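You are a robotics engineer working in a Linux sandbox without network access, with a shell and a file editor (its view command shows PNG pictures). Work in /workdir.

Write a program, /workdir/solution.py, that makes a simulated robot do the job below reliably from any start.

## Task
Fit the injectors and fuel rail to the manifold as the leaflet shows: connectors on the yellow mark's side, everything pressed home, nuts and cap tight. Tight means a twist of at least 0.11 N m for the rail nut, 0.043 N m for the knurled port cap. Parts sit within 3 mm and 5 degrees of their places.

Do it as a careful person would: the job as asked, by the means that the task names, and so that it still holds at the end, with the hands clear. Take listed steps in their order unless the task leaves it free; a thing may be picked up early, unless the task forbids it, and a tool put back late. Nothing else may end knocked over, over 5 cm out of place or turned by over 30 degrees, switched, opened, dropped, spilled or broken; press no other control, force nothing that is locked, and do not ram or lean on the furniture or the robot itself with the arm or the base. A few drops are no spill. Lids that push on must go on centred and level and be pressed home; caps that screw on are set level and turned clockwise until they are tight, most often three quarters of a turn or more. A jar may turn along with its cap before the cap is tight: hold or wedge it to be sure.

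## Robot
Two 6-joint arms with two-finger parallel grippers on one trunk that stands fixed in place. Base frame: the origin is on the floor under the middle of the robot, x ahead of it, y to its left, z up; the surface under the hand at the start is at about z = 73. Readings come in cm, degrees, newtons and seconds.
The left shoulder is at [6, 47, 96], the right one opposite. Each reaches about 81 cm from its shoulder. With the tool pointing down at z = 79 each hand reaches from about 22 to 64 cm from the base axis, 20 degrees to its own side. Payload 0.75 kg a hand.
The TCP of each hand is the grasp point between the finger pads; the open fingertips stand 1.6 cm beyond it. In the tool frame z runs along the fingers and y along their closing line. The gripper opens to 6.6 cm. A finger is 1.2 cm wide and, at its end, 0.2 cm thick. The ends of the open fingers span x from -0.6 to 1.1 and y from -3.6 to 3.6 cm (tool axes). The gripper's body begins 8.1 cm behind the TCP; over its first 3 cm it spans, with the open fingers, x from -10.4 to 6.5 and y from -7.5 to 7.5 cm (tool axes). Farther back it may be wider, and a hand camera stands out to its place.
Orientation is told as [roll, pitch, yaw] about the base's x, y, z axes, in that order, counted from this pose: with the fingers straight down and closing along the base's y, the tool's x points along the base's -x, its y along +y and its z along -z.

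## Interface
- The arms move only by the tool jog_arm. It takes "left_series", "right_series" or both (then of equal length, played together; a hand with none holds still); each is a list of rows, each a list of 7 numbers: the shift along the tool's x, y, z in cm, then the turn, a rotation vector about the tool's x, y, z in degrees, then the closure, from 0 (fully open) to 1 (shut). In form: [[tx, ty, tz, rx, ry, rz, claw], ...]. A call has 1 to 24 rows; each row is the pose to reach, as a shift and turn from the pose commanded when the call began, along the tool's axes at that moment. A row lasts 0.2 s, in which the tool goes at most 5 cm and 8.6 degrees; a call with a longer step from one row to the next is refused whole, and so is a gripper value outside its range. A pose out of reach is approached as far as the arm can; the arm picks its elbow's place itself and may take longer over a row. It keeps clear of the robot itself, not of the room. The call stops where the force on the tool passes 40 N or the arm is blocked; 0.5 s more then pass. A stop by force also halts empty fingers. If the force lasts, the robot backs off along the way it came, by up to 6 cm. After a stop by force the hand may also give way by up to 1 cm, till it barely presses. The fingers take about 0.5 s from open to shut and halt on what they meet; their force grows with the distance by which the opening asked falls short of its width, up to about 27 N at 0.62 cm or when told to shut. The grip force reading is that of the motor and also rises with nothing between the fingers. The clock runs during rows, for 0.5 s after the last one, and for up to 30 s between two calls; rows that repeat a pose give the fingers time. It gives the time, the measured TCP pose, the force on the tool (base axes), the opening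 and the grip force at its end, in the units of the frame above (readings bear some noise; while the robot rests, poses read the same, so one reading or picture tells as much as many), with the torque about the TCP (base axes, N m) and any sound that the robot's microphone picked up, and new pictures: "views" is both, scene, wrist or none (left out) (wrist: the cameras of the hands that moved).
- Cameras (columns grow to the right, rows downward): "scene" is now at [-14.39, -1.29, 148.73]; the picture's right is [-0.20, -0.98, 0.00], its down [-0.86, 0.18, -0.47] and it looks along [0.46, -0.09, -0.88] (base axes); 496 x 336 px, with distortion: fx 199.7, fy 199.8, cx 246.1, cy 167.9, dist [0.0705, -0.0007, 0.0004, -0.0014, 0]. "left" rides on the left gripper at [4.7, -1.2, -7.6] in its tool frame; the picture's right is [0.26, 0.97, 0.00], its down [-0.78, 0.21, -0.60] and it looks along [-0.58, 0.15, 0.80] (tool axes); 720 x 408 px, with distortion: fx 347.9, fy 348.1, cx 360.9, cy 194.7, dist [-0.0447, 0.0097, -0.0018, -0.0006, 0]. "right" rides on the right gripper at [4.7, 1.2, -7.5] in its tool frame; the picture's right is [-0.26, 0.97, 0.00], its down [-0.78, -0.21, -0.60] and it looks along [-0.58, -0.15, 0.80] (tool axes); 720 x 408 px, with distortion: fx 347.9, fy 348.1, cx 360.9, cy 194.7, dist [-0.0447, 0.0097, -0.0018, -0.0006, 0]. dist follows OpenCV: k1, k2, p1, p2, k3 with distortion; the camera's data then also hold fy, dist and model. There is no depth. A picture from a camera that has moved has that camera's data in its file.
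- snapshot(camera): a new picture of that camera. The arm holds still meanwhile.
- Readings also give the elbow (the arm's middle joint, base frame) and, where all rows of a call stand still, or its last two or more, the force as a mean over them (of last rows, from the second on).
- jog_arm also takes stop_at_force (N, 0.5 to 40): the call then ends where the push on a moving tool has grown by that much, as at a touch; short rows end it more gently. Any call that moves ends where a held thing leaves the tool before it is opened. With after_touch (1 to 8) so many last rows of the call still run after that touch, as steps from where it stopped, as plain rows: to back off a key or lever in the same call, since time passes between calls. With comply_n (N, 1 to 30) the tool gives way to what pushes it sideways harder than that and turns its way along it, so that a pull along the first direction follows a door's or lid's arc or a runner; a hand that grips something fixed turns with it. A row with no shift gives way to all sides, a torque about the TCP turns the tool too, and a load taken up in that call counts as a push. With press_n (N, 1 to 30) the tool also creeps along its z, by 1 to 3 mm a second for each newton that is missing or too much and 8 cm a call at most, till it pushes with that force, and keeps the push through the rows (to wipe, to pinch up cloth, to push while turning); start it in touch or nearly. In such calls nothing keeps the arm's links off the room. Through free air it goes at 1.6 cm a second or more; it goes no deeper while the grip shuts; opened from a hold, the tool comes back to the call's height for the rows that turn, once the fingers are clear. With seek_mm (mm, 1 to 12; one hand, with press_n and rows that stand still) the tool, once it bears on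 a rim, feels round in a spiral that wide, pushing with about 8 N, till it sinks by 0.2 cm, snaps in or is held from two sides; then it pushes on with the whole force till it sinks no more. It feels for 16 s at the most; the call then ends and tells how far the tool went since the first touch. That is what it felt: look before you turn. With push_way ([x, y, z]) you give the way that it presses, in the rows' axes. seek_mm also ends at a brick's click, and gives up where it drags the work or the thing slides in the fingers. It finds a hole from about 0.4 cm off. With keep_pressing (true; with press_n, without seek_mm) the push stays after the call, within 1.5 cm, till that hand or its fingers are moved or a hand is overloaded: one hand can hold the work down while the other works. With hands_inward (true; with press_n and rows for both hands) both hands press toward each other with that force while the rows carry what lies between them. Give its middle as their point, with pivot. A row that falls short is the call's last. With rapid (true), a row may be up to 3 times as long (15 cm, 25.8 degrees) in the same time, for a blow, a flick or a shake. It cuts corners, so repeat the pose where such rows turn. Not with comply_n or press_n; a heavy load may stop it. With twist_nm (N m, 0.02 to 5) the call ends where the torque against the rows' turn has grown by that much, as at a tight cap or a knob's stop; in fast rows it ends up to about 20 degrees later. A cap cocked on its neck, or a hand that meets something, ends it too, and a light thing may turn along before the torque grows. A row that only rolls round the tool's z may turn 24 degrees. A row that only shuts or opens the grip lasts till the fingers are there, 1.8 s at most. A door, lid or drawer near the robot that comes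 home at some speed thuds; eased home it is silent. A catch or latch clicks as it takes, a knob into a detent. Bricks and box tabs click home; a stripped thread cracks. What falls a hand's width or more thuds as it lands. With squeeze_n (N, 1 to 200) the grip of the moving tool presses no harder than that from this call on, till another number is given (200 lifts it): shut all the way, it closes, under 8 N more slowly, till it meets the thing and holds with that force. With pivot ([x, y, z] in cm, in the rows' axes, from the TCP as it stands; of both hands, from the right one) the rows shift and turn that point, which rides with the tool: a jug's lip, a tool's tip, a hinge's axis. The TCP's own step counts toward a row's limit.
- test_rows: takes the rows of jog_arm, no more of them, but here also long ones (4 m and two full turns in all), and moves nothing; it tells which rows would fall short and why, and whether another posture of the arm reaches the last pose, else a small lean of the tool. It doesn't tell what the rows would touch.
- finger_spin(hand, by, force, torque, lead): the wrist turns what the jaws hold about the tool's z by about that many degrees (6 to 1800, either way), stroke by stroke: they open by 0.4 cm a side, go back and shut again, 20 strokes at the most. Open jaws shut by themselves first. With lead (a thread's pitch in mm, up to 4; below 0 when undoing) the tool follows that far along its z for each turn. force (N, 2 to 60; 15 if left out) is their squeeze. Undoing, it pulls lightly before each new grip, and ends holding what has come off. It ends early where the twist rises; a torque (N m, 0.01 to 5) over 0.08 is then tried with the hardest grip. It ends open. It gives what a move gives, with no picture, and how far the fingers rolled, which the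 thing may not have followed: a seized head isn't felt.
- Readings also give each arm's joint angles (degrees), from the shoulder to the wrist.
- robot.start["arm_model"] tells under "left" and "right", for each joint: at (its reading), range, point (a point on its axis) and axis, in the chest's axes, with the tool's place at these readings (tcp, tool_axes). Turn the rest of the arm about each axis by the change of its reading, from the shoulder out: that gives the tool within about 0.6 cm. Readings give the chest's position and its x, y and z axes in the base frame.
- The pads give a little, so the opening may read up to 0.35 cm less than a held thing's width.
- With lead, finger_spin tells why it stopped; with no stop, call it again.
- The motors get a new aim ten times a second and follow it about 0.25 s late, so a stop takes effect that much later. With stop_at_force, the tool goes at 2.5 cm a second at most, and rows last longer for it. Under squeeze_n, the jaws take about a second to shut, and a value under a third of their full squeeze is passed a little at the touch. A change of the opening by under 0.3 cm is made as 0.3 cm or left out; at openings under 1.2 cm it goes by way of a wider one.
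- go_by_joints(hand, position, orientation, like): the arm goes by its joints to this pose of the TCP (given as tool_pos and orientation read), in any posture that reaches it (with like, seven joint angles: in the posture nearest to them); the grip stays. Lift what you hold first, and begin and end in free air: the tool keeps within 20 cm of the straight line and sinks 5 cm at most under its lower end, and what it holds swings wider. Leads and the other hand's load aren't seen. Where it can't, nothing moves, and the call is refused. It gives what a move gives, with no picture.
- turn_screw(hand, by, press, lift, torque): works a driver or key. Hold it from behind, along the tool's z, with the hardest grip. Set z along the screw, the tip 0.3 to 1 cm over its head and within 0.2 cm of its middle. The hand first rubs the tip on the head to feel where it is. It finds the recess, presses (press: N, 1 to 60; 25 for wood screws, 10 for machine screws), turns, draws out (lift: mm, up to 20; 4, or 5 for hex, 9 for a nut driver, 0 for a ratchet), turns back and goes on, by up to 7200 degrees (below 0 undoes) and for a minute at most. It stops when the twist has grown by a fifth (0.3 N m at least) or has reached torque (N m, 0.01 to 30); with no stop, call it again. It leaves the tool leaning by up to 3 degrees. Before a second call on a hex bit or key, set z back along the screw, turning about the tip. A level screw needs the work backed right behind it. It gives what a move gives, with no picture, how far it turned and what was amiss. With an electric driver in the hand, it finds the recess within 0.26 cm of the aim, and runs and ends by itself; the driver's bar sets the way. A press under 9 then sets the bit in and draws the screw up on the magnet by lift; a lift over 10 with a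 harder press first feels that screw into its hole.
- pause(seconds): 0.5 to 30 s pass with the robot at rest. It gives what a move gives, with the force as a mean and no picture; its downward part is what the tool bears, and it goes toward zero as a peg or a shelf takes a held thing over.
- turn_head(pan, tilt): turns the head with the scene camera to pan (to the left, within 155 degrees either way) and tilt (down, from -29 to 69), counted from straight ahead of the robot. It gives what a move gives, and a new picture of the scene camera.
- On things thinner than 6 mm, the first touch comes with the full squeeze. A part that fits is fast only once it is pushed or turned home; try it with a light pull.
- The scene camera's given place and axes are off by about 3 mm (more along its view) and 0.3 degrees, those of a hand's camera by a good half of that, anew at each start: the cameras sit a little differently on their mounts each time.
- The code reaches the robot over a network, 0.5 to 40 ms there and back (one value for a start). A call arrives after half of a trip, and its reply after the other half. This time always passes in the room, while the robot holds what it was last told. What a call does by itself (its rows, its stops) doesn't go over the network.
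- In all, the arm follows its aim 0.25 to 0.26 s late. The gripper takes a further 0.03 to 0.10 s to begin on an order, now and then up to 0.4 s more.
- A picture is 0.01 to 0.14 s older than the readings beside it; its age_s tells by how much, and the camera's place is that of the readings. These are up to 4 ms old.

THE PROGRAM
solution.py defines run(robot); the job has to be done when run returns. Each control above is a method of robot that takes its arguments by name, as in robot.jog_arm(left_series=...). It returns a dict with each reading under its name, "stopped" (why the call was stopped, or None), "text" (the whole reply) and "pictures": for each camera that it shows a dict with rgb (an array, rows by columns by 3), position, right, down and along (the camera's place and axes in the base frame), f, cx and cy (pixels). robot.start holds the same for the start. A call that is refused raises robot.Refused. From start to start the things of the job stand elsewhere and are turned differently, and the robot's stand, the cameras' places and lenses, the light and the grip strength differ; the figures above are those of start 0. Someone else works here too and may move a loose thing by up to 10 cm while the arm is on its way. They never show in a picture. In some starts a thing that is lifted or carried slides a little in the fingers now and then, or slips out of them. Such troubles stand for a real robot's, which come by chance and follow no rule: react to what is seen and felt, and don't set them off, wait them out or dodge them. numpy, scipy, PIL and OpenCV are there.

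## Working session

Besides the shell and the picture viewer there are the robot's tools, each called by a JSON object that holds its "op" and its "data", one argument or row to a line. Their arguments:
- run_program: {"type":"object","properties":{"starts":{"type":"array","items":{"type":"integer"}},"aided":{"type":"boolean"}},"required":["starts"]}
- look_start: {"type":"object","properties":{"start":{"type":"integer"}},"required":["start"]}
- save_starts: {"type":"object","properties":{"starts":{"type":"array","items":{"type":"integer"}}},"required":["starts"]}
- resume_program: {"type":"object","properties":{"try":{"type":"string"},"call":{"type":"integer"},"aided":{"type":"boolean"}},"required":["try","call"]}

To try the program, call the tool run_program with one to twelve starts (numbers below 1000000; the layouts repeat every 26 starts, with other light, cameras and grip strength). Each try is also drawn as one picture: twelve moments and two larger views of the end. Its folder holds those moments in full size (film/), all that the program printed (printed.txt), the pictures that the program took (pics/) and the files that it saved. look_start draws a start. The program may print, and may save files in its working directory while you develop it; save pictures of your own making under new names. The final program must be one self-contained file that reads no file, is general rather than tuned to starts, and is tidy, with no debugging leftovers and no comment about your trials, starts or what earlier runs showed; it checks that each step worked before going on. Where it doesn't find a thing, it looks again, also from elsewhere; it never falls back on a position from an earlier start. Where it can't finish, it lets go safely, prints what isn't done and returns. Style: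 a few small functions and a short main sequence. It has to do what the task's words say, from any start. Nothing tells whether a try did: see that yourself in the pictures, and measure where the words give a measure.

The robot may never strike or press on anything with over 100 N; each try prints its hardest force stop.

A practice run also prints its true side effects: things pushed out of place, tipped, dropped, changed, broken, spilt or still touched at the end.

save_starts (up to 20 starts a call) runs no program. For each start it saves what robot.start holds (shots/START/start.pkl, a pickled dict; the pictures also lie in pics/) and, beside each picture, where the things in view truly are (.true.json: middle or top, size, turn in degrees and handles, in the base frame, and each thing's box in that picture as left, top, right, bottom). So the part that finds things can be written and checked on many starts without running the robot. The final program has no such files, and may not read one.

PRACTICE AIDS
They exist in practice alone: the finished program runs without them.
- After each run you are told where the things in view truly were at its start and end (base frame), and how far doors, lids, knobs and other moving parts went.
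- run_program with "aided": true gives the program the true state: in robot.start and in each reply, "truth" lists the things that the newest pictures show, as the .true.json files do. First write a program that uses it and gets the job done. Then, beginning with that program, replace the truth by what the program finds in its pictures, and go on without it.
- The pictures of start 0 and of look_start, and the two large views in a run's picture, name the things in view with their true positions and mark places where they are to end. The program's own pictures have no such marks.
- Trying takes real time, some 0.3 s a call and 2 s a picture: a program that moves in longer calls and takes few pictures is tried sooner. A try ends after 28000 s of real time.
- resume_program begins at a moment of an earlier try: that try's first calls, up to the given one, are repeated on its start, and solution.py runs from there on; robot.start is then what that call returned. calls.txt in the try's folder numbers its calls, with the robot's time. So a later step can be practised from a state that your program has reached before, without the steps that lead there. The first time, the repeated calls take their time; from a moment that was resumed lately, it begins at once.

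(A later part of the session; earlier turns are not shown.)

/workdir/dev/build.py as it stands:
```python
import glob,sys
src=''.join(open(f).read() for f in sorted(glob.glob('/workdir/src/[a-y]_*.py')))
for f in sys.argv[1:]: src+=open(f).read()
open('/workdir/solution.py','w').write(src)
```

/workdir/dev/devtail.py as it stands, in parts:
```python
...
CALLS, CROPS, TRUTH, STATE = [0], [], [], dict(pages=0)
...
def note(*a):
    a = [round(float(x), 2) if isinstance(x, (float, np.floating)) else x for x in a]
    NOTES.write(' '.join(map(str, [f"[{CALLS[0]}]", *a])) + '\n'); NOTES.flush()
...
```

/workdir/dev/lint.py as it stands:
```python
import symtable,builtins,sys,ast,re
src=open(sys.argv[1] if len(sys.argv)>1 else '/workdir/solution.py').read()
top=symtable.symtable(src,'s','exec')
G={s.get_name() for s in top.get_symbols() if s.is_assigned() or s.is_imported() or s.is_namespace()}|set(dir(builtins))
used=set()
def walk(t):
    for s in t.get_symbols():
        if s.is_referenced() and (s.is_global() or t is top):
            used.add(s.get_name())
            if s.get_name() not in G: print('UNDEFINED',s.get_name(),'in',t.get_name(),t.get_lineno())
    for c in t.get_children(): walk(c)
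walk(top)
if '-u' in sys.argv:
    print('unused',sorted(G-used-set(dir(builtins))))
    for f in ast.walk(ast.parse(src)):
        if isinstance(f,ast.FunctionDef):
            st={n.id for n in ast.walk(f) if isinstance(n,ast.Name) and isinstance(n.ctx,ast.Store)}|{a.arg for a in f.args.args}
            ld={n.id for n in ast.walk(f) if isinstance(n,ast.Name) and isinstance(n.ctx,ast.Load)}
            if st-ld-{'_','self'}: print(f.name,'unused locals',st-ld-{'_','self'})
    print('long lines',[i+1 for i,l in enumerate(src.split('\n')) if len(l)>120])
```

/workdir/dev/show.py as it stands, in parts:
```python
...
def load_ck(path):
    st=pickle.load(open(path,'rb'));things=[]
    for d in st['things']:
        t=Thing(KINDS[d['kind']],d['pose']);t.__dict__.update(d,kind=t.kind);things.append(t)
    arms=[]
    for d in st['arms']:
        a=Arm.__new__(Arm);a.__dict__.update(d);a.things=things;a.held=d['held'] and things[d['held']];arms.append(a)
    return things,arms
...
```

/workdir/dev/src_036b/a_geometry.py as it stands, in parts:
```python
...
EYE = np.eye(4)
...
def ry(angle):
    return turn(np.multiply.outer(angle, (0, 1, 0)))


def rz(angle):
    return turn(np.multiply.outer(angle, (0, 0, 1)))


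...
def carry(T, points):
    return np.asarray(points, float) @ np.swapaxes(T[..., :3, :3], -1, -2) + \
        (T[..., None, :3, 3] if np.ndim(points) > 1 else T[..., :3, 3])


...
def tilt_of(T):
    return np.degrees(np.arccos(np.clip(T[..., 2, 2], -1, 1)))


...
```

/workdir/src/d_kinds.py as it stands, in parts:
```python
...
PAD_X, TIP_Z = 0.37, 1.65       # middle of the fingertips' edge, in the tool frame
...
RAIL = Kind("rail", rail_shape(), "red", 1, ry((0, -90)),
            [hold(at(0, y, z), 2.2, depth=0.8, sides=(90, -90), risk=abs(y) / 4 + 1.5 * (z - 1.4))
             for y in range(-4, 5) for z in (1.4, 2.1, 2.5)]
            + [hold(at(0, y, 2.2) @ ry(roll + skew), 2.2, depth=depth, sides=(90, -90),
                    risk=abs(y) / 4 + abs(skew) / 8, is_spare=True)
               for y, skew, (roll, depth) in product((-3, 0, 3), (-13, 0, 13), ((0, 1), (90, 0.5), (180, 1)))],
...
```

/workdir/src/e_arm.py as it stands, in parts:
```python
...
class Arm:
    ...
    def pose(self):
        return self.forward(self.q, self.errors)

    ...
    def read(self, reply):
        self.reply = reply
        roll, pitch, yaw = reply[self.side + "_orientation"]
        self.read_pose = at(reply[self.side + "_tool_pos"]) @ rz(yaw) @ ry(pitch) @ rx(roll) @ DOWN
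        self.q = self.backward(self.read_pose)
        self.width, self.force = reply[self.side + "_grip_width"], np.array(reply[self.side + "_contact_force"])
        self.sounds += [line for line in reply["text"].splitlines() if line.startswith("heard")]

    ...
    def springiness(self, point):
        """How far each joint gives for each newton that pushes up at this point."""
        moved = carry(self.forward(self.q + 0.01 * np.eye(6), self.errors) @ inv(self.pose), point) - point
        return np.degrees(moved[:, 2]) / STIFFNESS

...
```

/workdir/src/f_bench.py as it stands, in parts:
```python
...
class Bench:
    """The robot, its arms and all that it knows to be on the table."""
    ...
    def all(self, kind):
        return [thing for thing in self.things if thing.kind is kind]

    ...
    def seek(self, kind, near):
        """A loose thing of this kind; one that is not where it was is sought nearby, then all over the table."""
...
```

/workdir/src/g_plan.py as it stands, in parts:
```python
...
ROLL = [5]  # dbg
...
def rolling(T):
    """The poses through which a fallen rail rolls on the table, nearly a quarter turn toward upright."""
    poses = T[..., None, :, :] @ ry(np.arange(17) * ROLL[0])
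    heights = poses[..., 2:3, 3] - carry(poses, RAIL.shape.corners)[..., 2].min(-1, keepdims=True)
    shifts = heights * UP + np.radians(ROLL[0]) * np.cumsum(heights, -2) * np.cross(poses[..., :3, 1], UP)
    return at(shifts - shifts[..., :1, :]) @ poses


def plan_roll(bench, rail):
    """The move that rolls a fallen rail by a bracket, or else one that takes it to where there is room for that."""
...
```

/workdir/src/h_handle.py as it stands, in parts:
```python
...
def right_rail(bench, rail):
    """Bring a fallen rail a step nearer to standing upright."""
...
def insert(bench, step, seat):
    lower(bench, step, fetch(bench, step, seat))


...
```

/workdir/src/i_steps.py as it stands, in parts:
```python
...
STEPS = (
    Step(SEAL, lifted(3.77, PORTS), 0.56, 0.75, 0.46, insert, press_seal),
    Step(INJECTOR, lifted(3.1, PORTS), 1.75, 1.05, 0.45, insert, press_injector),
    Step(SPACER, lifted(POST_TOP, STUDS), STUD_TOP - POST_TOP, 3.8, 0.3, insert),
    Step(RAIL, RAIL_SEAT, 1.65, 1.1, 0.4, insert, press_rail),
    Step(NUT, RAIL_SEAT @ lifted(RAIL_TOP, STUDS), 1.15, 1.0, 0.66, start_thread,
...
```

View /workdir/runs/037_start18/pics/000_scene.png

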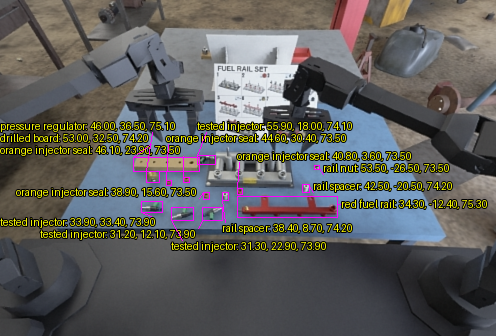

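```bash
cd /workdir; python3 -c "
import json
for t in json.load(open('shots/18/pics/000_scene.true.json'))['things']: print(t['name'],t.get('centre'),t.get('yaw'))
"; timeout 560 python3 dev/t26.py runs/032_start18/ck_140.pkl runs/032_start13/ck_151.pkl runs/032_start15/ck_134.pkl runs/032_start2/ck_141.pkl runs/032_start22/ck_145.pkl runs/032_start24/ck_147.pkl runs/032_start4/ck_143.pkl runs/030_start25/ck_130.pkl runs/036_start32/ck_139.pkl runs/036_start42/ck_143.pkl 2>&1 | sed 's/w[0-9.]*s0.0//g' | cut -c1-260
```

```text
orange injector seal [38.9, 15.6, 73.5] -135.0
orange injector seal [46.1, 23.9, 73.5] -44.0
orange injector seal [44.6, 30.4, 73.5] -112.0
orange injector seal [40.8, 3.6, 73.5] -154.0
rail spacer [38.4, 8.7, 74.2] -156.0
rail spacer [42.5, -20.5, 74.2] -100.0
red fuel rail [34.3, -12.4, 75.3] -89.0
tested injector [33.9, 33.4, 73.9] 158.0
tested injector [31.2, 12.1, 73.9] 9.0
tested injector [31.3, 22.9, 73.9] 178.0
tested injector [55.9, 18.0, 74.1] 82.0
rail nut [53.5, -26.5, 73.5] 79.0
pressure regulator [46.0, 36.5, 75.1] -150.0
knurled port cap [60.2, -4.3, 73.8] -179.0
drilled board [53.0, 32.5, 74.2] -90.0
== runs/032_start18/ck_140.pkl [47.6  -0.09]
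early cap ['FAIL']
seal      ld 0.0+1.5 p22T | ld 0.0+1.8 p30T | ld 0.0+1.5 p22T | ld 0.0+2.7 p38T | 0.2
injector  lr 0.3+4.7 p75T ld 0.3+1.3 p53T y-75 Sl0.2 p15 n8 | ld 1.9+1.5 p53T <room -0.08 margin 18 lean 41> y-120 Sr0.3 p15 n8 | ld 0.7+1.2 p53T y-60 Sl0.1 p0 n8 | ld 0.4+1.9 p53T y-120 Sr0.1 p0 n8 | 3.3
spacer    ld 0.0+0.1 p22T | rd 0.0+0.1 p22T | 0.1
rail      rd 0.0+0.2 p22T | 0.2
nut       rr 0.3+4.2 p22u ld 0.2+0.9 p30T Sl0.3 p15 n8 | rd 0.3+0.8 p22T Sr0.3 p22 n8 | 0.3
regulator ld 0.0+1.1 p53T | 0.0
cap       FAIL[61. -4. 74.][0. 0. 1.] Sl0.1 p0 n8 | 0.8
== runs/032_start13/ck_151.pkl [ 42.02 -24.21]
early nut ['rr 0.9+3.9 p8Tw1.50s0.1']
seal      rd 0.0+1.5 p22T | lr 1.0+4.5 p30u <room 0.23 margin 3 lean 30> rd 0.0+1.5 p22T | rd 0.0+1.5 p22T | lr 0.0+4.5 p22u rd 0.0+1.5 p22T | 0.7
injector  lr 1.1+4.3 p90u <room 0.20 margin 2 lean 40> rd 0.5+0.8 p53T y-16 Sr0.1 p0 n8 | rd 2.2+1.1 p53T <room -0.01 margin 1 lean 28> y-31 Sr0.1 p0 n8 | rd 0.4+1.2 p60T y-16 Sr0.1 p0 n8 | lr 0.0+4.1 p82u rd 0.7+0.4 p53T y-1 Sr0.1 p0 n8 | 4.8
spacer    rd 0.0+0.1 p22T | rd 0.0+0.1 p22T | 0.1
rail      rd 0.0+0.1 p22T | 0.1
nut       rd 0.2+0.4 p22T Sr0.3 p8 n8 | rd 0.3+0.4 p22T Sr0.3 p8 n8 | 0.1
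regulator lr 0.0+3.7 p105u rd 0.0+0.1 p22T | 0.2
cap       rd 0.0+0.3 p22T Sr0.1 p0 n8 | 0.0
== runs/032_start15/ck_134.pkl [56.02 -0.01]
seal      ld 0.0+1.8 p30T | ld 0.0+2.8 p38T | ld 0.0+1.5 p22T | lr 0.0+4.9 p30u rd 0.1+1.5 p22T | 0.3
injector  lr 0.0+4.8 p82u ld 0.3+1.4 p53T y-90 Sl0.6 p38 n5 | lr 0.0+5.2 p82T ld 0.3+1.8 p53T y-120 Sr0.5 p38 n5 | ld 0.6+1.3 p53T y-75 Sl0.4 p30 n8 | lr 1.5+5.5 p90T rd 0.4+0.9 p60T y0 Sr0.6 p30 n8 | 3.6
spacer    rd 0.0+0.3 p30T | rr 0.0+3.6 p30u ld 0.3+0.3 p30T | 0.3
rail      ld 2.2+3.2 p38Tw2.20s2.2 | 0.0
nut       rd 0.0+5.9 p30u Sr0.7 p38 n5 | rr 0.2+9.0 p30T ld 0.2+5.6 p30u Sl0.9 p38 n5 | 0.3
regulator lr 1.1+6.1 p105T <room 0.25 margin 1 lean 21> rd 0.1+0.9 p53T | 0.1
cap       rr 0.0+3.8 p45u ld 0.0+0.7 p30T Sl0.2 p22 n8 | 0.2
== runs/032_start2/ck_141.pkl [47.42 -4.98]
early regulator ['rr 4.0+4.2 p105uw4.15s1.0', '<room -0.11 margin 0 lean 35>']
seal      ld 0.0+1.6 p22T | ld 0.0+1.5 p22T | ld 0.1+2.3 p30T | lr 0.4+4.5 p38T rd 0.0+1.5 p22T | 0.4
injector  ld 2.4+1.9 p60T <room -0.10 margin 7 lean 30> y-106 Sr0.4 p30 n8 | ld 0.9+1.3 p53T y-76 Sl0.1 p8 n8 | ld 1.9+1.7 p53T <room -0.09 margin 19 lean 40> y-136 Sr0.1 p0 n8 | ld 0.2+2.8 p60T y-136 Sr0.1 p0 n8 | 3.4
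spacer    rd 0.1+0.3 p30T | rd 0.0+0.1 p22T | 0.1
rail      rd 0.0+0.3 p8T | 0.1
nut       rd 0.3+5.4 p30u Sl0.7 p30 n8 | rd 0.2+0.4 p22T Sr0.3 p8 n8 | 0.1
regulator rd 0.0+0.1 p22T | 0.0
cap       rr 0.0+3.3 p30T ld 0.0+0.3 p22T Sl0.1 p0 n8 | 0.3
== runs/032_start22/ck_145.pkl [41.9  -4.93]
seal      ld 0.0+1.5 p22T | ld 0.0+1.5 p22T | ld 0.1+1.8 p30T | lr 0.0+4.5 p30T rd 0.0+1.5 p22T | 0.4
injector  rr 0.0+3.9 p105u rd 0.4+0.5 p45T y-0 Sr0.2 p15 n8 | ld 0.0+0.1 p0T y-0 Sl0.1 p0 n8 | lr 0.0+4.9 p105u ld 0.3+1.5 p53T y-120 Sr0.1 p0 n8 | ld 0.7+2.0 p53T y-135 Sr0.1 p0 n8 | 4.2
spacer    rd 0.0+0.1 p22T | rd 0.0+0.1 p22T | 0.1
rail      rd 0.0+0.2 p15T | 0.1
nut       rd 0.3+4.0 p22u Sl0.3 p22 n8 | rd 0.3+0.4 p22T Sr0.3 p8 n8 | 0.3
regulator ld 2.0+1.8 p53T <room -0.03 margin 6 lean 40> | 0.2
cap       rr 0.0+3.3 p38T ld 0.0+0.3 p22T Sl0.1 p0 n8 | 0.3
== runs/032_start24/ck_147.pkl [ 41.14 -25.05]
seal      rd 0.0+1.6 p15T | rd 0.1+1.5 p22T | rd 0.0+1.5 p22T | lr 0.1+4.5 p22u rd 0.0+1.5 p22T | 0.3
injector  ld 0.7+1.7 p53T y-117 Sr0.1 p0 n8 | rr 1.0+5.5 p80T <room 0.27 margin 1 lean 30> rd 0.7+1.1 p53T y48 Sr0.1 p0 n8 | lr 0.0+4.5 p98u rd 0.7+0.8 p53T y-12 Sr0.1 p0 n8 | lr 0.0+3.8 p90u rd 0.3+0.4 p53T y3 Sr0.1 p8 n8 | 4.8
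spacer    rd 0.0+0.1 p22T | rd 0.0+0.1 p22T | 0.1
rail      rd 1.0+0.8 p0uw2.20s0.2 | 0.1
nut       rd 0.2+0.4 p22T Sr0.3 p8 n8 | rd 0.3+0.4 p22T Sr0.3 p8 n8 | 0.1
regulator lr 0.0+3.4 p105u rd 0.0+0.1 p22T | 0.1
cap       rd 0.0+0.3 p22T Sr0.1 p0 n8 | 0.0
== runs/032_start4/ck_143.pkl [42.27 -4.61]
early regulator ['lr 1.9+5.0 p90u', '<room -0.08 margin 27 lean 30>']
seal      lr 0.9+4.6 p45u <room 0.23 margin 4 lean 45> ld 0.0+1.5 p22T | ld 0.0+1.5 p22T | ld 0.0+1.9 p30T | lr 0.0+4.6 p8T rd 0.0+1.5 p22T | 0.6
injector  ld 1.0+1.5 p53T <room 0.22 margin 3 lean 51> y-120 Sr0.2 p15 n8 | ld 2.9+1.1 p53T <room -0.14 margin 6 lean 40> y-45 Sl0.1 p0 n8 | ld 0.8+1.5 p53T y-120 Sr0.1 p0 n8 | ld 2.9+2.0 p53T <room -0.14 margin 6 lean 39> y-120 Sr0.1 p0 n8 | 3.5
spacer    rd 0.0+0.2 p22T | rd 0.0+0.1 p22T | 0.1
rail      ld 0.7+0.5 p15T | 0.1
nut       rr 0.2+4.0 p22T ld 0.1+0.7 p22T Sl0.3 p22 n8 | rd 0.1+0.4 p22T Sr0.3 p8 n8 | 0.4
regulator ld 0.0+1.9 p60T | 0.0
cap       rr 0.0+3.3 p0u ld 0.0+0.3 p22T Sl0.1 p0 n8 | 0.3
== runs/030_start25/ck_130.pkl [52.04 -9.59]
seal      rd 0.0+1.9 p30T | ld 0.1+2.3 p38T | rd 0.5+1.7 p30T | lr 0.0+4.5 p22u rd 0.0+1.5 p22T | 0.4
injector  ld 0.3+1.4 p53T y-90 Sl0.8 p38 n7 | lr 0.5+4.0 p105u rd 0.5+0.5 p45T y-0 Sr0.3 p30 n8 | lr 0.0+4.1 p105u rd 0.3+0.8 p53T y-15 Sr0.1 p8 n8 | lr 0.0+4.2 p68u rd 0.5+0.4 p53T y-0 Sr0.1 p0 n8 | 5.2
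spacer    rd 0.0+0.3 p30T | rd 0.4+0.2 p30T | 0.1
rail      rd 0.0+0.1 p22T | 0.0
nut       rd 0.2+5.5 p30u Sr0.8 p38 n5 | rd 0.1+0.5 p22T Sr0.3 p8 n8 | 0.1
regulator lr 0.0+3.4 p90T rd 0.1+0.1 p22T | 0.2
cap       rr 0.0+6.6 p8T ld 0.0+3.5 p15u Sl0.6 p38 n8 | 0.3
== runs/036_start32/ck_139.pkl [41.79 -9.17]
early cap ['rr 2.4+3.2 p6T', '<room -0.11 margin 9 lean 5>']
seal      ld 0.0+1.5 p22T | ld 0.0+1.8 p30T | ld 0.0+2.7 p38T | lr 0.0+4.6 p22u rd 0.1+1.5 p22T | 0.4
injector  ld 1.9+1.7 p60T <room -0.07 margin 12 lean 33> y-77 Sl0.2 p15 n8 | lr 1.8+6.0 p67uw1.25s0.6 <room 0.17 margin 3 lean 31> ld 0.3+1.5 p53T y-107 Sr0.1 p0 n8 | ld 1.5+2.4 p60T y-137 Sr0.1 p0 n8 | lr 0.0+4.9 p82T rd 1.5+0.4 p53T <room 0.12 margin 2 lean 
spacer    rd 0.0+0.1 p22T | rd 0.0+0.1 p22T | 0.1
rail      rd 0.0+0.3 p8T | 0.1
nut       rd 0.1+1.5 p30T Sr0.3 p22 n8 | rd 0.2+0.4 p22T Sr0.3 p8 n8 | 0.1
regulator lr 0.0+3.6 p45T rd 0.2+0.2 p30T | 0.2
cap       rd 0.0+1.6 p38T Sl0.1 p8 n8 | 0.0
== runs/036_start42/ck_143.pkl [41.73 -5.44]
seal      ld 0.0+1.5 p22T | ld 0.4+1.5 p22T | ld 0.0+1.8 p30T | lr 0.0+4.5 p22T rd 0.0+1.5 p22T | 0.4
injector  ld 0.1+1.8 p60T y-91 Sr0.1 p15 n8 | lr 0.0+4.6 p98T ld 0.3+1.2 p53T y-61 Sl0.1 p0 n8 | ld 0.8+1.5 p53T y-121 Sr0.1 p0 n8 | lr 1.1+5.5 p93uw1.10s0.1 <room 0.19 margin 4 lean 30> ld 0.4+1.9 p53T y-136 Sr0.1 p0 n8 | 4.4
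spacer    ld 0.0+0.2 p15T | rd 0.0+0.1 p22T | 0.1
rail      ld 0.0+0.1 p22T | 0.1
nut       rr 0.1+3.8 p22u ld 0.1+0.5 p22T Sl0.3 p15 n8 | MISSING 0.3
regulator ld 1.1+1.7 p60T | 0.0
cap       rr 0.0+3.3 p22T ld 0.0+0.3 p22T Sl0.1 p0 n8 | 0.2
```

```bash
cd /workdir; cat > dev/hooks.py <<'E'
_press_injector = STEPS[1].fasten
def crooked(b, step, thing, seat):
    STATE['inj'] = STATE.get('inj', 0) + 1
    _press_injector(b, step, thing, seat @ rz(8 * (STATE['inj'] == 4)))
STEPS[1].fasten = crooked
_stopovers = stopovers
def fallen(b, step, seat):
    global stopovers
    mode = (0, 60, 0, 130)[int(round(b.robot.start['left_tool_pos'][0] * 100)) % 4]
    if mode and not STATE.get('fell'):
        STATE['fell'] = True; ROLL[0] = -5; note('HOOK', mode)
        try:
            for _ in range(5):
                rail = b.work = b.seek(RAIL, seat[:3, 3])
                if tilt_of(rail.pose) > mode: break
                stopovers = lambda b, t, rests: _stopovers(b, t, [ry(-90 * (tilt_of(rail.pose) > 60))])
                right_rail(b, rail)
        finally:
            ROLL[0] = 5; stopovers = _stopovers; note('HOOK done')
    insert(b, step, seat)
STEPS[3].place = fallen
E
python3 dev/build.py dev/devtail.py dev/hooks.py; python3 dev/lint.py; python3 dev/lint.py -u | head; cat > dev/t99.py <<'E'
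exec(open('/workdir/dev/show.py').read().split("if __name")[0])
f='runs/036_start29/ck_979.pkl';things,arms=load_ck(f);M=things[1].pose
B=Bench.__new__(Bench);B.things,B.arms,B.table=things,arms,pickle.load(open(f,'rb'))['table'];B.sounds=['heard: snap','heard: pop'];print(B.has_snapped)
rail=B.all(RAIL)[0];ROLL[0]=-5;_s=stopovers;stopovers=lambda b,t,r:_s(b,t,[EYE]);m=plan_roll(B,rail)
P=rolling(rail.pose);print(carry(P[::4],(-1.05,0,0)),tilt_of(P[::4]),carry(m.grip,(PAD_X,0,1.65)),m.grip[:3,2])
print(arms[0].springiness(arms[0].pose[:3,3]))
E
python3 dev/t99.py
```

```text
False
plan roll right False 3.25 0.9 0.0
[[ 23.79 -15.54  72.99]
 [ 23.77 -15.54  72.96]
 [ 23.75 -15.53  72.96]
 [ 23.73 -15.53  72.96]
 [ 23.72 -15.53  72.96]] [ 0.9  19.11 39.11 59.11 79.11] [-0.22 -0.    1.23] [-0.22 -0.   -0.97]
[-0.   -0.06 -0.09 -0.01 -0.    0.  ]
Traceback (most recent call last):
  File "/workdir/dev/lint.py", line 2, in <module>
    src=open(sys.argv[1] if len(sys.argv)>1 else '/workdir/solution.py').read()
        ~~~~^^^^^^^^^^^^^^^^^^^^^^^^^^^^^^^^^^^^^^^^^^^^^^^^^^^^^^^^^^^^
FileNotFoundError: [Errno 2] No such file or directory: '-u'
```

{"op": "run_program", "data": {
  "starts": [28,30,32,33,38,39,41,42,47,48,50,51],
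  "aided": true
}}

```text
start 28: the program ran to its end; ended at 2810 s after 1791 calls; force stops 0; side effects: none; picture: runs/038_start28/film.png
truly, at the start (base frame, cm): orange injector seal middle [31.0, 11.5, 73.5], turned -48.0 degrees; orange injector seal middle [62.4, 20.4, 73.5], turned -122.0 degrees; orange injector seal middle [72.8, 34.6, 73.5], turned -98.0 degrees; orange injector seal middle [43.1, 20.9, 73.5], turned 72.0 degrees; rail spacer middle [66.7, -27.3, 74.2], turned 27.0 degrees; rail spacer middle [45.1, -35.8, 74.2], turned -26.0 degrees; red fuel rail middle [38.4, -13.0, 75.3], turned -68.0 degrees; tested injector middle [36.2, 18.1, 73.9], turned -110.0 degrees; tested injector middle [43.4, 28.6, 73.9], turned 34.0 degrees; tested injector middle [62.1, 12.7, 73.9], turned 85.0 degrees; tested injector middle [40.5, 42.7, 73.9], turned -175.0 degrees; rail nut middle [61.3, -29.3, 73.5], turned 34.0 degrees; rail nut middle [33.4, -38.8, 73.5], turned 131.0 degrees; pressure regulator middle [62.1, -5.2, 75.1], turned -178.0 degrees; knurled port cap middle [38.5, -36.1, 73.8], turned 151.0 degrees; drilled board middle [53.0, 27.5, 74.2], turned -90.0 degrees
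truly, at the end (base frame, cm): orange injector seal middle [46.5, -1.0, 77.4], turned 35.0 degrees; orange injector seal middle [46.5, 7.0, 77.4], turned 45.0 degrees; red fuel rail middle [48.6, -4.1, 84.2], turned -90.0 degrees; tested injector middle [45.5, 7.0, 79.6], turned -88.0 degrees; tested injector middle [45.5, -9.0, 79.6], turned -91.0 degrees; tested injector middle [45.5, -1.0, 79.6], turned -90.0 degrees; tested injector middle [45.5, -17.0, 79.6], turned -90.0 degrees; pressure regulator middle [46.5, -19.3, 87.7], turned 159.0 degrees; knurled port cap middle [46.5, 9.3, 86.3], turned -23.0 degrees
Trouble: the injector has turned as it went home
All parts are fitted.

start 30: the program ran to its end; ended at 1450 s after 1002 calls; force stops 0; side effects: none; picture: runs/038_start30/film.png
truly, at the start (base frame, cm): orange injector seal middle [70.4, 20.4, 73.5], turned -49.0 degrees; orange injector seal middle [28.3, 37.3, 73.5], turned -31.0 degrees; orange injector seal middle [56.1, 33.5, 73.5], turned -63.0 degrees; orange injector seal middle [36.9, 37.3, 73.5], turned 31.0 degrees; rail spacer middle [23.8, -17.1, 74.2], turned -42.0 degrees; rail spacer middle [28.4, -35.4, 74.2], turned 46.0 degrees; red fuel rail middle [30.4, 5.1, 75.3], turned 75.0 degrees; tested injector middle [40.3, 43.8, 73.9], turned -76.0 degrees; tested injector middle [55.0, 43.0, 73.9], turned 160.0 degrees; tested injector middle [36.4, 27.4, 73.9], turned -145.0 degrees; tested injector middle [47.6, 9.9, 74.7], turned 88.0 degrees; rail nut middle [41.2, -41.3, 73.5], turned -67.0 degrees; rail nut middle [28.4, -27.7, 73.5], turned -111.0 degrees; pressure regulator middle [43.4, 16.9, 75.1], turned 113.0 degrees; knurled port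 cap middle [34.6, -36.7, 73.8], turned -164.0 degrees; drilled board middle [48.8, 26.5, 74.2], turned -89.0 degrees
truly, at the end (base frame, cm): orange injector seal middle [41.5, -17.0, 77.4], turned 60.0 degrees; rail spacer middle [23.8, -17.1, 74.2], turned -42.0 degrees; rail spacer middle [28.4, -35.4, 74.2], turned 46.0 degrees; red fuel rail middle [30.4, 5.1, 75.3], turned 75.0 degrees; tested injector middle [40.5, -9.0, 79.6], turned -89.0 degrees; tested injector middle [40.5, -17.1, 79.6], turned -83.0 degrees; tested injector middle [40.5, 7.0, 79.6], turned -90.0 degrees; tested injector middle [40.5, -1.0, 79.6], turned -90.0 degrees; rail nut middle [41.2, -41.3, 73.5], turned -67.0 degrees; pressure regulator middle [57.8, 18.1, 75.1], turned -150.0 degrees; knurled port cap middle [34.6, -36.7, 73.8], turned -164.0 degrees
Trouble: the injector has turned as it went home
Trouble: the injector does not come away
Trouble: the injector does not come away
Trouble: the injector does not come away
Trouble: the injector does not come away
Trouble: the injector does not come away
Trouble: the injector does not come away
Not fitted: injector, spacer, spacer, rail, nut, nut, regulator, cap

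start 32: the program ran to its end; ended at 2663 s after 1661 calls; force stops 0; side effects: none; picture: runs/038_start32/film.png
truly, at the start (base frame, cm): orange injector seal middle [39.3, 13.4, 73.5], turned -103.0 degrees; orange injector seal middle [61.6, 37.4, 73.5], turned -31.0 degrees; orange injector seal middle [32.3, 21.4, 73.5], turned 105.0 degrees; orange injector seal middle [36.2, 20.2, 73.5], turned 68.0 degrees; rail spacer middle [49.1, -33.7, 74.2], turned 15.0 degrees; rail spacer middle [48.3, -37.9, 74.2], turned -171.0 degrees; red fuel rail middle [34.8, -9.0, 75.3], turned -72.0 degrees; tested injector middle [44.1, 40.8, 73.9], turned 94.0 degrees; tested injector middle [69.1, 18.1, 73.9], turned 107.0 degrees; tested injector middle [35.1, 29.8, 73.9], turned 43.0 degrees; tested injector middle [30.9, 15.0, 73.9], turned 150.0 degrees; rail nut middle [38.8, -35.5, 73.5], turned 61.0 degrees; rail nut middle [31.7, -42.5, 73.5], turned -134.0 degrees; pressure regulator middle [38.2, 23.6, 75.1], turned -131.0 degrees; drilled board middle [48.0, 22.5, 74.2], turned -90.0 degrees; leaflet middle [73.6, -19.8, 86.3], turned -102.0 degrees
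truly, at the end (base frame, cm): orange injector seal middle [41.5, 2.0, 77.3], turned -172.0 degrees; orange injector seal middle [41.5, -22.0, 77.4], turned -96.0 degrees; orange injector seal middle [41.5, -14.0, 77.3], turned 147.0 degrees; orange injector seal middle [41.5, -6.0, 77.4], turned -48.0 degrees; red fuel rail middle [43.6, -9.1, 84.2], turned -90.0 degrees; tested injector middle [40.5, -22.0, 79.6], turned -91.0 degrees; tested injector middle [40.5, -6.0, 79.6], turned -92.0 degrees; tested injector middle [40.5, -14.0, 79.6], turned -91.0 degrees; tested injector middle [40.5, 2.0, 79.6], turned -90.0 degrees; rail nut middle [45.7, -2.0, 85.5], turned -55.0 degrees; pressure regulator middle [41.4, -24.3, 87.7], turned 163.0 degrees; knurled port cap middle [41.5, 4.3, 86.3], turned -178.0 degrees
Trouble: the injector has turned as it went home
All parts are fitted.

start 33: the program ran to its end; ended at 1471 s after 1043 calls; force stops 0; side effects: none; picture: runs/038_start33/film.png
truly, at the start (base frame, cm): orange injector seal middle [32.2, -0.8, 73.5], turned 95.0 degrees; orange injector seal middle [56.5, 9.9, 73.5], turned 120.0 degrees; orange injector seal middle [37.9, 21.0, 73.5], turned 0.0 degrees; orange injector seal middle [32.6, 37.6, 73.5], turned 151.0 degrees; rail spacer middle [55.1, -13.7, 74.2], turned 51.0 degrees; rail spacer middle [49.9, -30.9, 74.2], turned -145.0 degrees; red fuel rail middle [30.5, -23.6, 75.3], turned -96.0 degrees; tested injector middle [43.5, 36.0, 73.9], turned -62.0 degrees; tested injector middle [62.9, 27.7, 73.9], turned -55.0 degrees; tested injector middle [30.1, 10.9, 73.9], turned 115.0 degrees; tested injector middle [29.3, 25.3, 73.9], turned -39.0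 degrees; rail nut middle [41.4, -50.2, 73.5], turned -33.0 degrees; pressure regulator middle [37.1, 33.3, 75.1], turned -100.0 degrees; knurled port cap middle [40.2, -28.9, 73.8], turned 23.0 degrees; drilled board middle [48.0, 22.5, 74.2], turned -90.0 degrees
truly, at the end (base frame, cm): orange injector seal middle [41.5, -22.0, 77.4], turned 71.0 degrees; rail spacer middle [49.9, -30.9, 74.2], turned -145.0 degrees; red fuel rail middle [30.0, -30.8, 75.3], turned -96.0 degrees; tested injector middle [40.5, -22.2, 79.6], turned -81.0 degrees; tested injector middle [40.5, -14.0, 79.6], turned -88.0 degrees; tested injector middle [40.5, 2.0, 79.6], turned -90.0 degrees; tested injector middle [40.5, -6.0, 79.6], turned -90.0 degrees; rail nut middle [54.2, -50.6, 73.5], turned -67.0 degrees; rail nut middle [41.4, -50.2, 73.5], turned -33.0 degrees; pressure regulator middle [37.1, 33.3, 75.1], turned -100.0 degrees; knurled port cap middle [40.2, -28.9, 73.8], turned 23.0 degrees
Trouble: the injector has turned as it went home
Trouble: the injector does not come away
Trouble: the injector does not come away
Trouble: the injector does not come away
Trouble: the injector does not come away
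Trouble: the injector does not come away
Trouble: the injector does not come away
Not fitted: injector, spacer, spacer, rail, nut, nut, regulator, cap

start 38: the program ran to its end; ended at 2437 s after 1532 calls; force stops 0; side effects: none; picture: runs/038_start38/film.png
truly, at the start (base frame, cm): orange injector seal middle [26.8, -2.9, 73.5], turned 178.0 degrees; orange injector seal middle [31.5, 16.6, 73.5], turned -177.0 degrees; orange injector seal middle [66.0, 21.4, 73.5], turned -75.0 degrees; orange injector seal middle [35.9, 17.0, 73.5], turned -18.0 degrees; rail spacer middle [32.7, -58.4, 74.2], turned 179.0 degrees; rail spacer middle [38.7, -46.5, 74.2], turned -66.0 degrees; red fuel rail middle [29.6, -33.6, 75.3], turned -101.0 degrees; tested injector middle [26.2, 4.2, 73.9], turned 3.0 degrees; tested injector middle [42.5, 6.1, 73.9], turned -171.0 degrees; tested injector middle [32.1, -7.8, 73.9], turned -31.0 degrees; tested injector middle [53.7, -5.2, 73.9], turned -129.0 degrees; rail nut middle [43.2, -42.9, 73.5], turned -159.0 degrees; rail nut middle [57.9, -25.5, 73.5], turned 84.0 degrees; pressure regulator middle [50.2, 22.9, 75.1], turned -180.0 degrees; drilled board middle [48.0, 7.5, 74.2], turned -90.0 degrees
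truly, at the end (base frame, cm): orange injector seal middle [41.5, -29.0, 77.4], turned 108.0 degrees; orange injector seal middle [41.5, -37.0, 77.3], turned 130.0 degrees; orange injector seal middle [41.5, -21.0, 77.4], turned -111.0 degrees; rail spacer middle [45.7, -17.0, 83.3], turned 120.0 degrees; red fuel rail middle [43.7, -24.1, 84.2], turned -90.0 degrees; tested injector middle [40.5, -37.0, 79.6], turned -89.0 degrees; tested injector middle [40.5, -29.0, 79.6], turned -91.0 degrees; tested injector middle [40.5, -13.0, 79.6], turned -90.0 degrees; tested injector middle [40.5, -21.0, 79.6], turned -91.0 degrees; pressure regulator middle [41.4, -39.3, 87.7], turned -158.0 degrees; knurled port cap middle [41.6, -10.7, 86.3], turned 2.0 degrees
Trouble: the injector has turned as it went home
All parts are fitted.

start 39: the program ran to its end; ended at 1325 s after 788 calls; force stops 0; side effects: w seal on the floor; picture: runs/038_start39/film.png
truly, at the start (base frame, cm): orange injector seal middle [55.3, 19.0, 73.5], turned 106.0 degrees; orange injector seal middle [27.4, 0.0, 73.5], turned 120.0 degrees; orange injector seal middle [54.1, 1.4, 73.5], turned 72.0 degrees; orange injector seal middle [29.7, 6.2, 73.5], turned -22.0 degrees; rail spacer middle [35.9, -22.2, 74.2], turned -13.0 degrees; rail spacer middle [30.0, -49.9, 74.2], turned 80.0 degrees; red fuel rail middle [29.8, -24.1, 75.3], turned -90.0 degrees; tested injector middle [41.2, 9.2, 74.1], turned -64.0 degrees; tested injector middle [46.4, -8.3, 74.5], turned 94.0 degrees; tested injector middle [55.0, 26.2, 73.9], turned 90.0 degrees; tested injector middle [37.5, 12.1, 73.8], turned 78.0 degrees; rail nut middle [23.6, -32.8, 73.5], turned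 21.0 degrees; rail nut middle [54.9, -29.0, 73.5], turned 99.0 degrees; pressure regulator middle [37.1, -1.3, 75.1], turned 126.0 degrees; knurled port cap middle [35.3, -49.8, 73.8], turned -116.0 degrees; drilled board middle [48.0, 7.5, 74.2], turned -90.0 degrees
truly, at the end (base frame, cm): orange injector seal middle [41.4, -21.0, 77.3], turned -9.0 degrees; orange injector seal middle [41.5, -29.0, 77.3], turned -137.0 degrees; rail spacer middle [35.9, -22.2, 74.2], turned -13.0 degrees; rail spacer middle [30.0, -49.9, 74.2], turned 80.0 degrees; red fuel rail middle [29.8, -24.1, 75.3], turned -90.0 degrees; tested injector middle [41.2, 9.2, 74.1], turned -64.0 degrees; tested injector middle [46.4, -8.3, 74.5], turned 94.0 degrees; tested injector middle [55.0, 26.2, 73.9], turned 90.0 degrees; tested injector middle [37.5, 12.1, 73.8], turned 78.0 degrees; pressure regulator middle [29.2, 1.6, 75.0], turned 145.0 degrees; knurled port cap middle [35.3, -49.8, 73.8], turned -116.0 degrees
Trouble: the seal is no longer where it was
Trouble: no loose seal was found
Trouble: no loose seal was found
Trouble: no loose seal was found
Trouble: no loose seal was found
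Trouble: no loose seal was found
Trouble: no loose seal was found
Not fitted: seal, injector, injector, injector, injector, spacer, spacer, rail, nut, nut, regulator, cap

start 41: the program ran to its end; ended at 3466 s after 2211 calls; force stops 1, the hardest at 40 N; side effects: none; picture: runs/038_start41/film.png
truly, at the start (base frame, cm): orange injector seal middle [55.2, 22.9, 73.5], turned 60.0 degrees; orange injector seal middle [44.2, 16.8, 73.5], turned -160.0 degrees; orange injector seal middle [54.7, 38.7, 73.5], turned 71.0 degrees; rail spacer middle [67.9, -42.3, 74.2], turned 13.0 degrees; rail spacer middle [46.8, -35.7, 74.2], turned -43.0 degrees; red fuel rail middle [43.7, -3.1, 75.3], turned -92.0 degrees; tested injector middle [45.0, 42.6, 73.9], turned 100.0 degrees; tested injector middle [53.2, 31.8, 73.9], turned -85.0 degrees; tested injector middle [65.5, 50.3, 73.9], turned 130.0 degrees; tested injector middle [48.3, 23.3, 73.9], turned -115.0 degrees; rail nut middle [37.0, -22.1, 73.5], turned -41.0 degrees; pressure regulator middle [70.0, 27.3, 75.1], turned -147.0 degrees; knurled port cap middle [52.2, -11.9, 73.8], turned 146.0 degrees; drilled board middle [63.0, 32.5, 74.2], turned -90.0 degrees
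truly, at the end (base frame, cm): orange injector seal middle [56.5, 12.0, 77.4], turned -55.0 degrees; red fuel rail middle [58.6, 0.9, 84.2], turned -90.0 degrees; tested injector middle [55.5, -12.0, 79.6], turned -90.0 degrees; tested injector middle [55.5, 4.0, 79.6], turned -91.0 degrees; tested injector middle [55.5, 12.0, 79.6], turned -90.0 degrees; tested injector middle [55.5, -4.0, 79.6], turned -89.0 degrees; rail nut middle [60.7, 8.0, 85.5], turned -27.0 degrees; pressure regulator middle [56.4, -14.3, 87.7], turned 174.0 degrees; knurled port cap middle [56.5, 14.3, 86.3], turned -52.0 degrees
Trouble: the injector has turned as it went home
Trouble: the left arm was stopped: stopped in row 5 (left hand): the force on the tool passed its limit at 40 N (the readings are from after the stop); the commanded pose is now the measured one
Trouble: the rail is no longer where it was
Trouble: the right arm cannot reach that far
Trouble: the fingers missed the nut
Trouble: the nut has slid too far in the fingers
Trouble: the fingers missed the nut
Trouble: the fingers missed the nut
All parts are fitted.

start 42: the program ran to its end; ended at 1425 s after 1004 calls; force stops 1, the hardest at 40 N; side effects: none; picture: runs/038_start42/film.png
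truly, at the start (base frame, cm): orange injector seal middle [35.2, 25.8, 73.5], turned 10.0 degrees; orange injector seal middle [41.4, 14.6, 73.5], turned -172.0 degrees; orange injector seal middle [36.5, 8.6, 73.5], turned -34.0 degrees; orange injector seal middle [35.2, 15.3, 73.5], turned -38.0 degrees; rail spacer middle [24.0, -10.9, 74.2], turned 121.0 degrees; rail spacer middle [31.9, -27.7, 74.2], turned 24.0 degrees; red fuel rail middle [29.8, -4.1, 75.3], turned -90.0 degrees; tested injector middle [35.4, 34.2, 73.9], turned -103.0 degrees; tested injector middle [28.7, 18.9, 73.9], turned 153.0 degrees; tested injector middle [71.1, 29.9, 73.9], turned 132.0 degrees; tested injector middle [26.3, 29.7, 73.9], turned 61.0 degrees; rail nut middle [35.5, -0.2, 73.5], turned 156.0 degrees; rail nut middle [25.4, -23.5, 73.5], turned -66.0 degrees; pressure regulator middle [39.8, 17.0, 75.0], turned 162.0 degrees; knurled port cap middle [42.8, -24.9, 73.8], turned 28.0 degrees; drilled board middle [48.0, 27.5, 74.2], turned -90.0 degrees
truly, at the end (base frame, cm): orange injector seal middle [41.5, -17.0, 77.4], turned 56.0 degrees; rail spacer middle [24.0, -10.9, 74.2], turned 121.0 degrees; rail spacer middle [31.9, -27.7, 74.2], turned 24.0 degrees; red fuel rail middle [29.8, -4.1, 75.3], turned -90.0 degrees; tested injector middle [40.5, -9.0, 79.6], turned -92.0 degrees; tested injector middle [40.5, -1.0, 79.6], turned -89.0 degrees; tested injector middle [40.5, -17.2, 79.6], turned -80.0 degrees; tested injector middle [40.5, 7.0, 79.6], turned -90.0 degrees; rail nut middle [25.4, -23.5, 73.5], turned -66.0 degrees; pressure regulator middle [38.0, 18.4, 75.1], turned -73.0 degrees; knurled port cap middle [42.8, -24.9, 73.8], turned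 28.0 degrees
Trouble: the left arm was stopped: stopped in row 2 (left hand): the force on the tool passed its limit at 40 N (the readings are from after the stop); the commanded pose is now the measured one
Trouble: the injector has turned as it went home
Trouble: the injector does not come away
Trouble: the injector does not come away
Trouble: the injector does not come away
Trouble: the injector does not come away
Trouble: the injector does not come away
Trouble: the injector does not come away
Not fitted: injector, spacer, spacer, rail, nut, nut, regulator, cap

start 47: the program ran to its end; ended at 2839 s after 1830 calls; force stops 0; side effects: none; picture: runs/038_start47/film.png
truly, at the start (base frame, cm): orange injector seal middle [43.7, 27.2, 73.5], turned 104.0 degrees; orange injector seal middle [63.5, 24.7, 73.5], turned 154.0 degrees; orange injector seal middle [59.4, 16.9, 73.5], turned 107.0 degrees; orange injector seal middle [45.9, 21.9, 73.5], turned -152.0 degrees; rail spacer middle [64.1, -16.4, 74.2], turned -43.0 degrees; rail spacer middle [35.6, -16.3, 74.2], turned -108.0 degrees; red fuel rail middle [35.5, 3.9, 75.3], turned 84.0 degrees; tested injector middle [39.3, 34.3, 73.9], turned -38.0 degrees; tested injector middle [65.0, 31.4, 73.9], turned -103.0 degrees; tested injector middle [61.2, 40.1, 73.9], turned -144.0 degrees; tested injector middle [47.3, 9.1, 73.9], turned 101.0 degrees; rail nut middle [70.4, -29.4, 73.5], turned -37.0 degrees; rail nut middle [44.0, -36.8, 73.5], turned 103.0 degrees; pressure regulator middle [59.4, 11.0, 75.1], turned 81.0 degrees; knurled port cap middle [47.7, -30.5, 73.8], turned 174.0 degrees; drilled board middle [53.0, 22.5, 74.2], turned -90.0 degrees
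truly, at the end (base frame, cm): orange injector seal middle [46.5, 2.0, 77.4], turned 43.0 degrees; red fuel rail middle [48.6, -9.1, 84.2], turned -90.0 degrees; tested injector middle [45.5, -6.0, 79.6], turned -90.0 degrees; tested injector middle [45.5, -14.0, 79.6], turned -90.0 degrees; tested injector middle [45.5, -22.0, 79.6], turned -90.0 degrees; tested injector middle [45.5, 2.0, 79.6], turned -90.0 degrees; rail nut middle [50.7, -2.0, 85.5], turned 48.0 degrees; pressure regulator middle [46.4, -24.3, 87.7], turned 142.0 degrees; knurled port cap middle [46.4, 4.3, 86.3], turned -36.0 degrees
Trouble: the injector has turned as it went home
All parts are fitted.

start 48: the program ran to its end; ended at 2441 s after 1518 calls; force stops 0; side effects: none; picture: runs/038_start48/film.png
truly, at the start (base frame, cm): orange injector seal middle [33.5, 18.5, 73.5], turned -29.0 degrees; orange injector seal middle [63.7, 31.0, 73.5], turned 113.0 degrees; orange injector seal middle [36.6, 24.0, 73.5], turned -154.0 degrees; orange injector seal middle [63.0, 18.0, 73.5], turned -165.0 degrees; rail spacer middle [30.9, -27.3, 74.2], turned -131.0 degrees; rail spacer middle [41.6, -30.3, 74.2], turned 55.0 degrees; red fuel rail middle [29.5, -4.1, 75.3], turned -89.0 degrees; tested injector middle [52.2, 30.0, 77.1], turned -119.0 degrees; tested injector middle [58.5, 43.5, 73.9], turned 40.0 degrees; tested injector middle [35.5, 3.3, 73.9], turned -38.0 degrees; tested injector middle [29.1, 34.3, 73.9], turned 111.0 degrees; rail nut middle [52.3, -28.1, 73.5], turned -103.0 degrees; rail nut middle [53.0, -24.3, 73.5], turned -97.0 degrees; pressure regulator middle [43.5, 14.9, 75.1], turned -172.0 degrees; knurled port cap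 middle [58.6, -18.0, 73.8], turned -172.0 degrees; drilled board middle [49.6, 28.2, 74.2], turned -92.0 degrees
truly, at the end (base frame, cm): orange injector seal middle [41.5, -1.0, 77.4], turned 54.0 degrees; orange injector seal middle [41.5, 7.0, 77.4], turned 20.0 degrees; rail spacer middle [45.7, 3.0, 83.3], turned -154.0 degrees; red fuel rail middle [43.6, -4.1, 84.2], turned -90.0 degrees; tested injector middle [40.5, 7.0, 79.6], turned -89.0 degrees; tested injector middle [40.5, -17.0, 79.6], turned -90.0 degrees; tested injector middle [40.5, -1.0, 79.6], turned -89.0 degrees; tested injector middle [40.5, -9.0, 79.6], turned -89.0 degrees; rail nut middle [45.7, 3.0, 85.5], turned -68.0 degrees; pressure regulator middle [41.5, -19.3, 87.7], turned 151.0 degrees; knurled port cap middle [41.5, 9.3, 86.3], turned -84.0 degrees
Trouble: the injector has turned as it went home
All parts are fitted.

start 50: the program ran to its end; ended at 2568 s after 1656 calls; force stops 0; side effects: none; picture: runs/038_start50/film.png
truly, at the start (base frame, cm): orange injector seal middle [54.6, 24.1, 73.5], turned 166.0 degrees; orange injector seal middle [57.5, -19.2, 73.5], turned 97.0 degrees; orange injector seal middle [25.3, -28.0, 73.5], turned 135.0 degrees; orange injector seal middle [42.7, -5.1, 73.5], turned 79.0 degrees; rail spacer middle [30.4, -48.1, 74.2], turned -50.0 degrees; rail spacer middle [43.1, -45.1, 74.2], turned -78.0 degrees; red fuel rail middle [38.1, -24.9, 75.3], turned -95.0 degrees; tested injector middle [36.9, 6.1, 73.9], turned -22.0 degrees; tested injector middle [37.6, 18.3, 73.9], turned -35.0 degrees; tested injector middle [29.2, 16.8, 73.9], turned -27.0 degrees; tested injector middle [61.8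, -4.8, 73.9], turned 29.0 degrees; rail nut middle [37.1, -47.1, 73.5], turned -46.0 degrees; rail nut middle [56.7, -25.9, 73.5], turned -158.0 degrees; pressure regulator middle [38.5, -3.4, 75.1], turned 101.0 degrees; knurled port cap middle [45.9, -59.2, 73.8], turned -177.0 degrees; drilled board middle [48.0, 7.5, 74.2], turned -90.0 degrees
truly, at the end (base frame, cm): orange injector seal middle [41.5, -37.0, 77.4], turned 56.0 degrees; orange injector seal middle [41.5, -21.1, 77.4], turned -28.0 degrees; orange injector seal middle [41.5, -29.0, 77.4], turned -144.0 degrees; red fuel rail middle [43.6, -24.1, 84.2], turned -90.0 degrees; tested injector middle [40.5, -13.0, 79.6], turned -89.0 degrees; tested injector middle [40.5, -29.0, 79.6], turned -91.0 degrees; tested injector middle [40.5, -37.0, 79.6], turned -90.0 degrees; tested injector middle [40.5, -21.0, 79.6], turned -90.0 degrees; pressure regulator middle [41.4, -39.3, 87.7], turned 164.0 degrees
Trouble: the injector is no longer where it was
Trouble: the fingers missed the injector
Trouble: the injector has turned as it went home
Trouble: the fingers missed the rail
All parts are fitted.

start 51: the program ran to its end; ended at 2934 s after 1887 calls; force stops 1, the hardest at 40 N; side effects: none; picture: runs/038_start51/film.png
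truly, at the start (base frame, cm): orange injector seal middle [36.3, 12.3, 73.5], turned -123.0 degrees; orange injector seal middle [51.3, 15.5, 73.5], turned -29.0 degrees; orange injector seal middle [44.7, -8.0, 73.5], turned -129.0 degrees; rail spacer middle [70.6, -29.4, 74.2], turned -72.0 degrees; rail spacer middle [35.8, -20.3, 74.2], turned -43.0 degrees; red fuel rail middle [44.0, -33.1, 75.3], turned -87.0 degrees; tested injector middle [45.4, 16.7, 73.9], turned -29.0 degrees; tested injector middle [65.0, 26.5, 73.9], turned -133.0 degrees; tested injector middle [67.3, 37.3, 73.9], turned 88.0 degrees; tested injector middle [42.8, 35.7, 73.9], turned -45.0 degrees; rail nut middle [66.4, -30.2, 73.5], turned 70.0 degrees; rail nut middle [36.6, -27.6, 73.5], turned 18.0 degrees; pressure regulator middle [43.2, 15.5, 75.1], turned 37.0 degrees; knurled port cap middle [50.8, -36.6, 73.8], turned 19.0 degrees; drilled board middle [58.0, 22.5, 74.2], turned -90.0 degrees
truly, at the end (base frame, cm): orange injector seal middle [51.5, 2.0, 77.4], turned -154.0 degrees; red fuel rail middle [53.6, -9.1, 84.2], turned -90.0 degrees; tested injector middle [50.5, 2.0, 79.6], turned -89.0 degrees; tested injector middle [50.5, -6.0, 79.6], turned -90.0 degrees; tested injector middle [50.5, -22.0, 79.6], turned -90.0 degrees; tested injector middle [50.5, -14.0, 79.6], turned -89.0 degrees; pressure regulator middle [51.5, -24.3, 87.7], turned -61.0 degrees; knurled port cap middle [51.5, 4.3, 86.3], turned -58.0 degrees
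Trouble: the injector has turned as it went home
Trouble: the right arm was stopped: stopped in row 7 (right hand): the force on the tool passed its limit at 40 N (the readings are from after the stop); the commanded pose is now the measured one
All parts are fitted.
```

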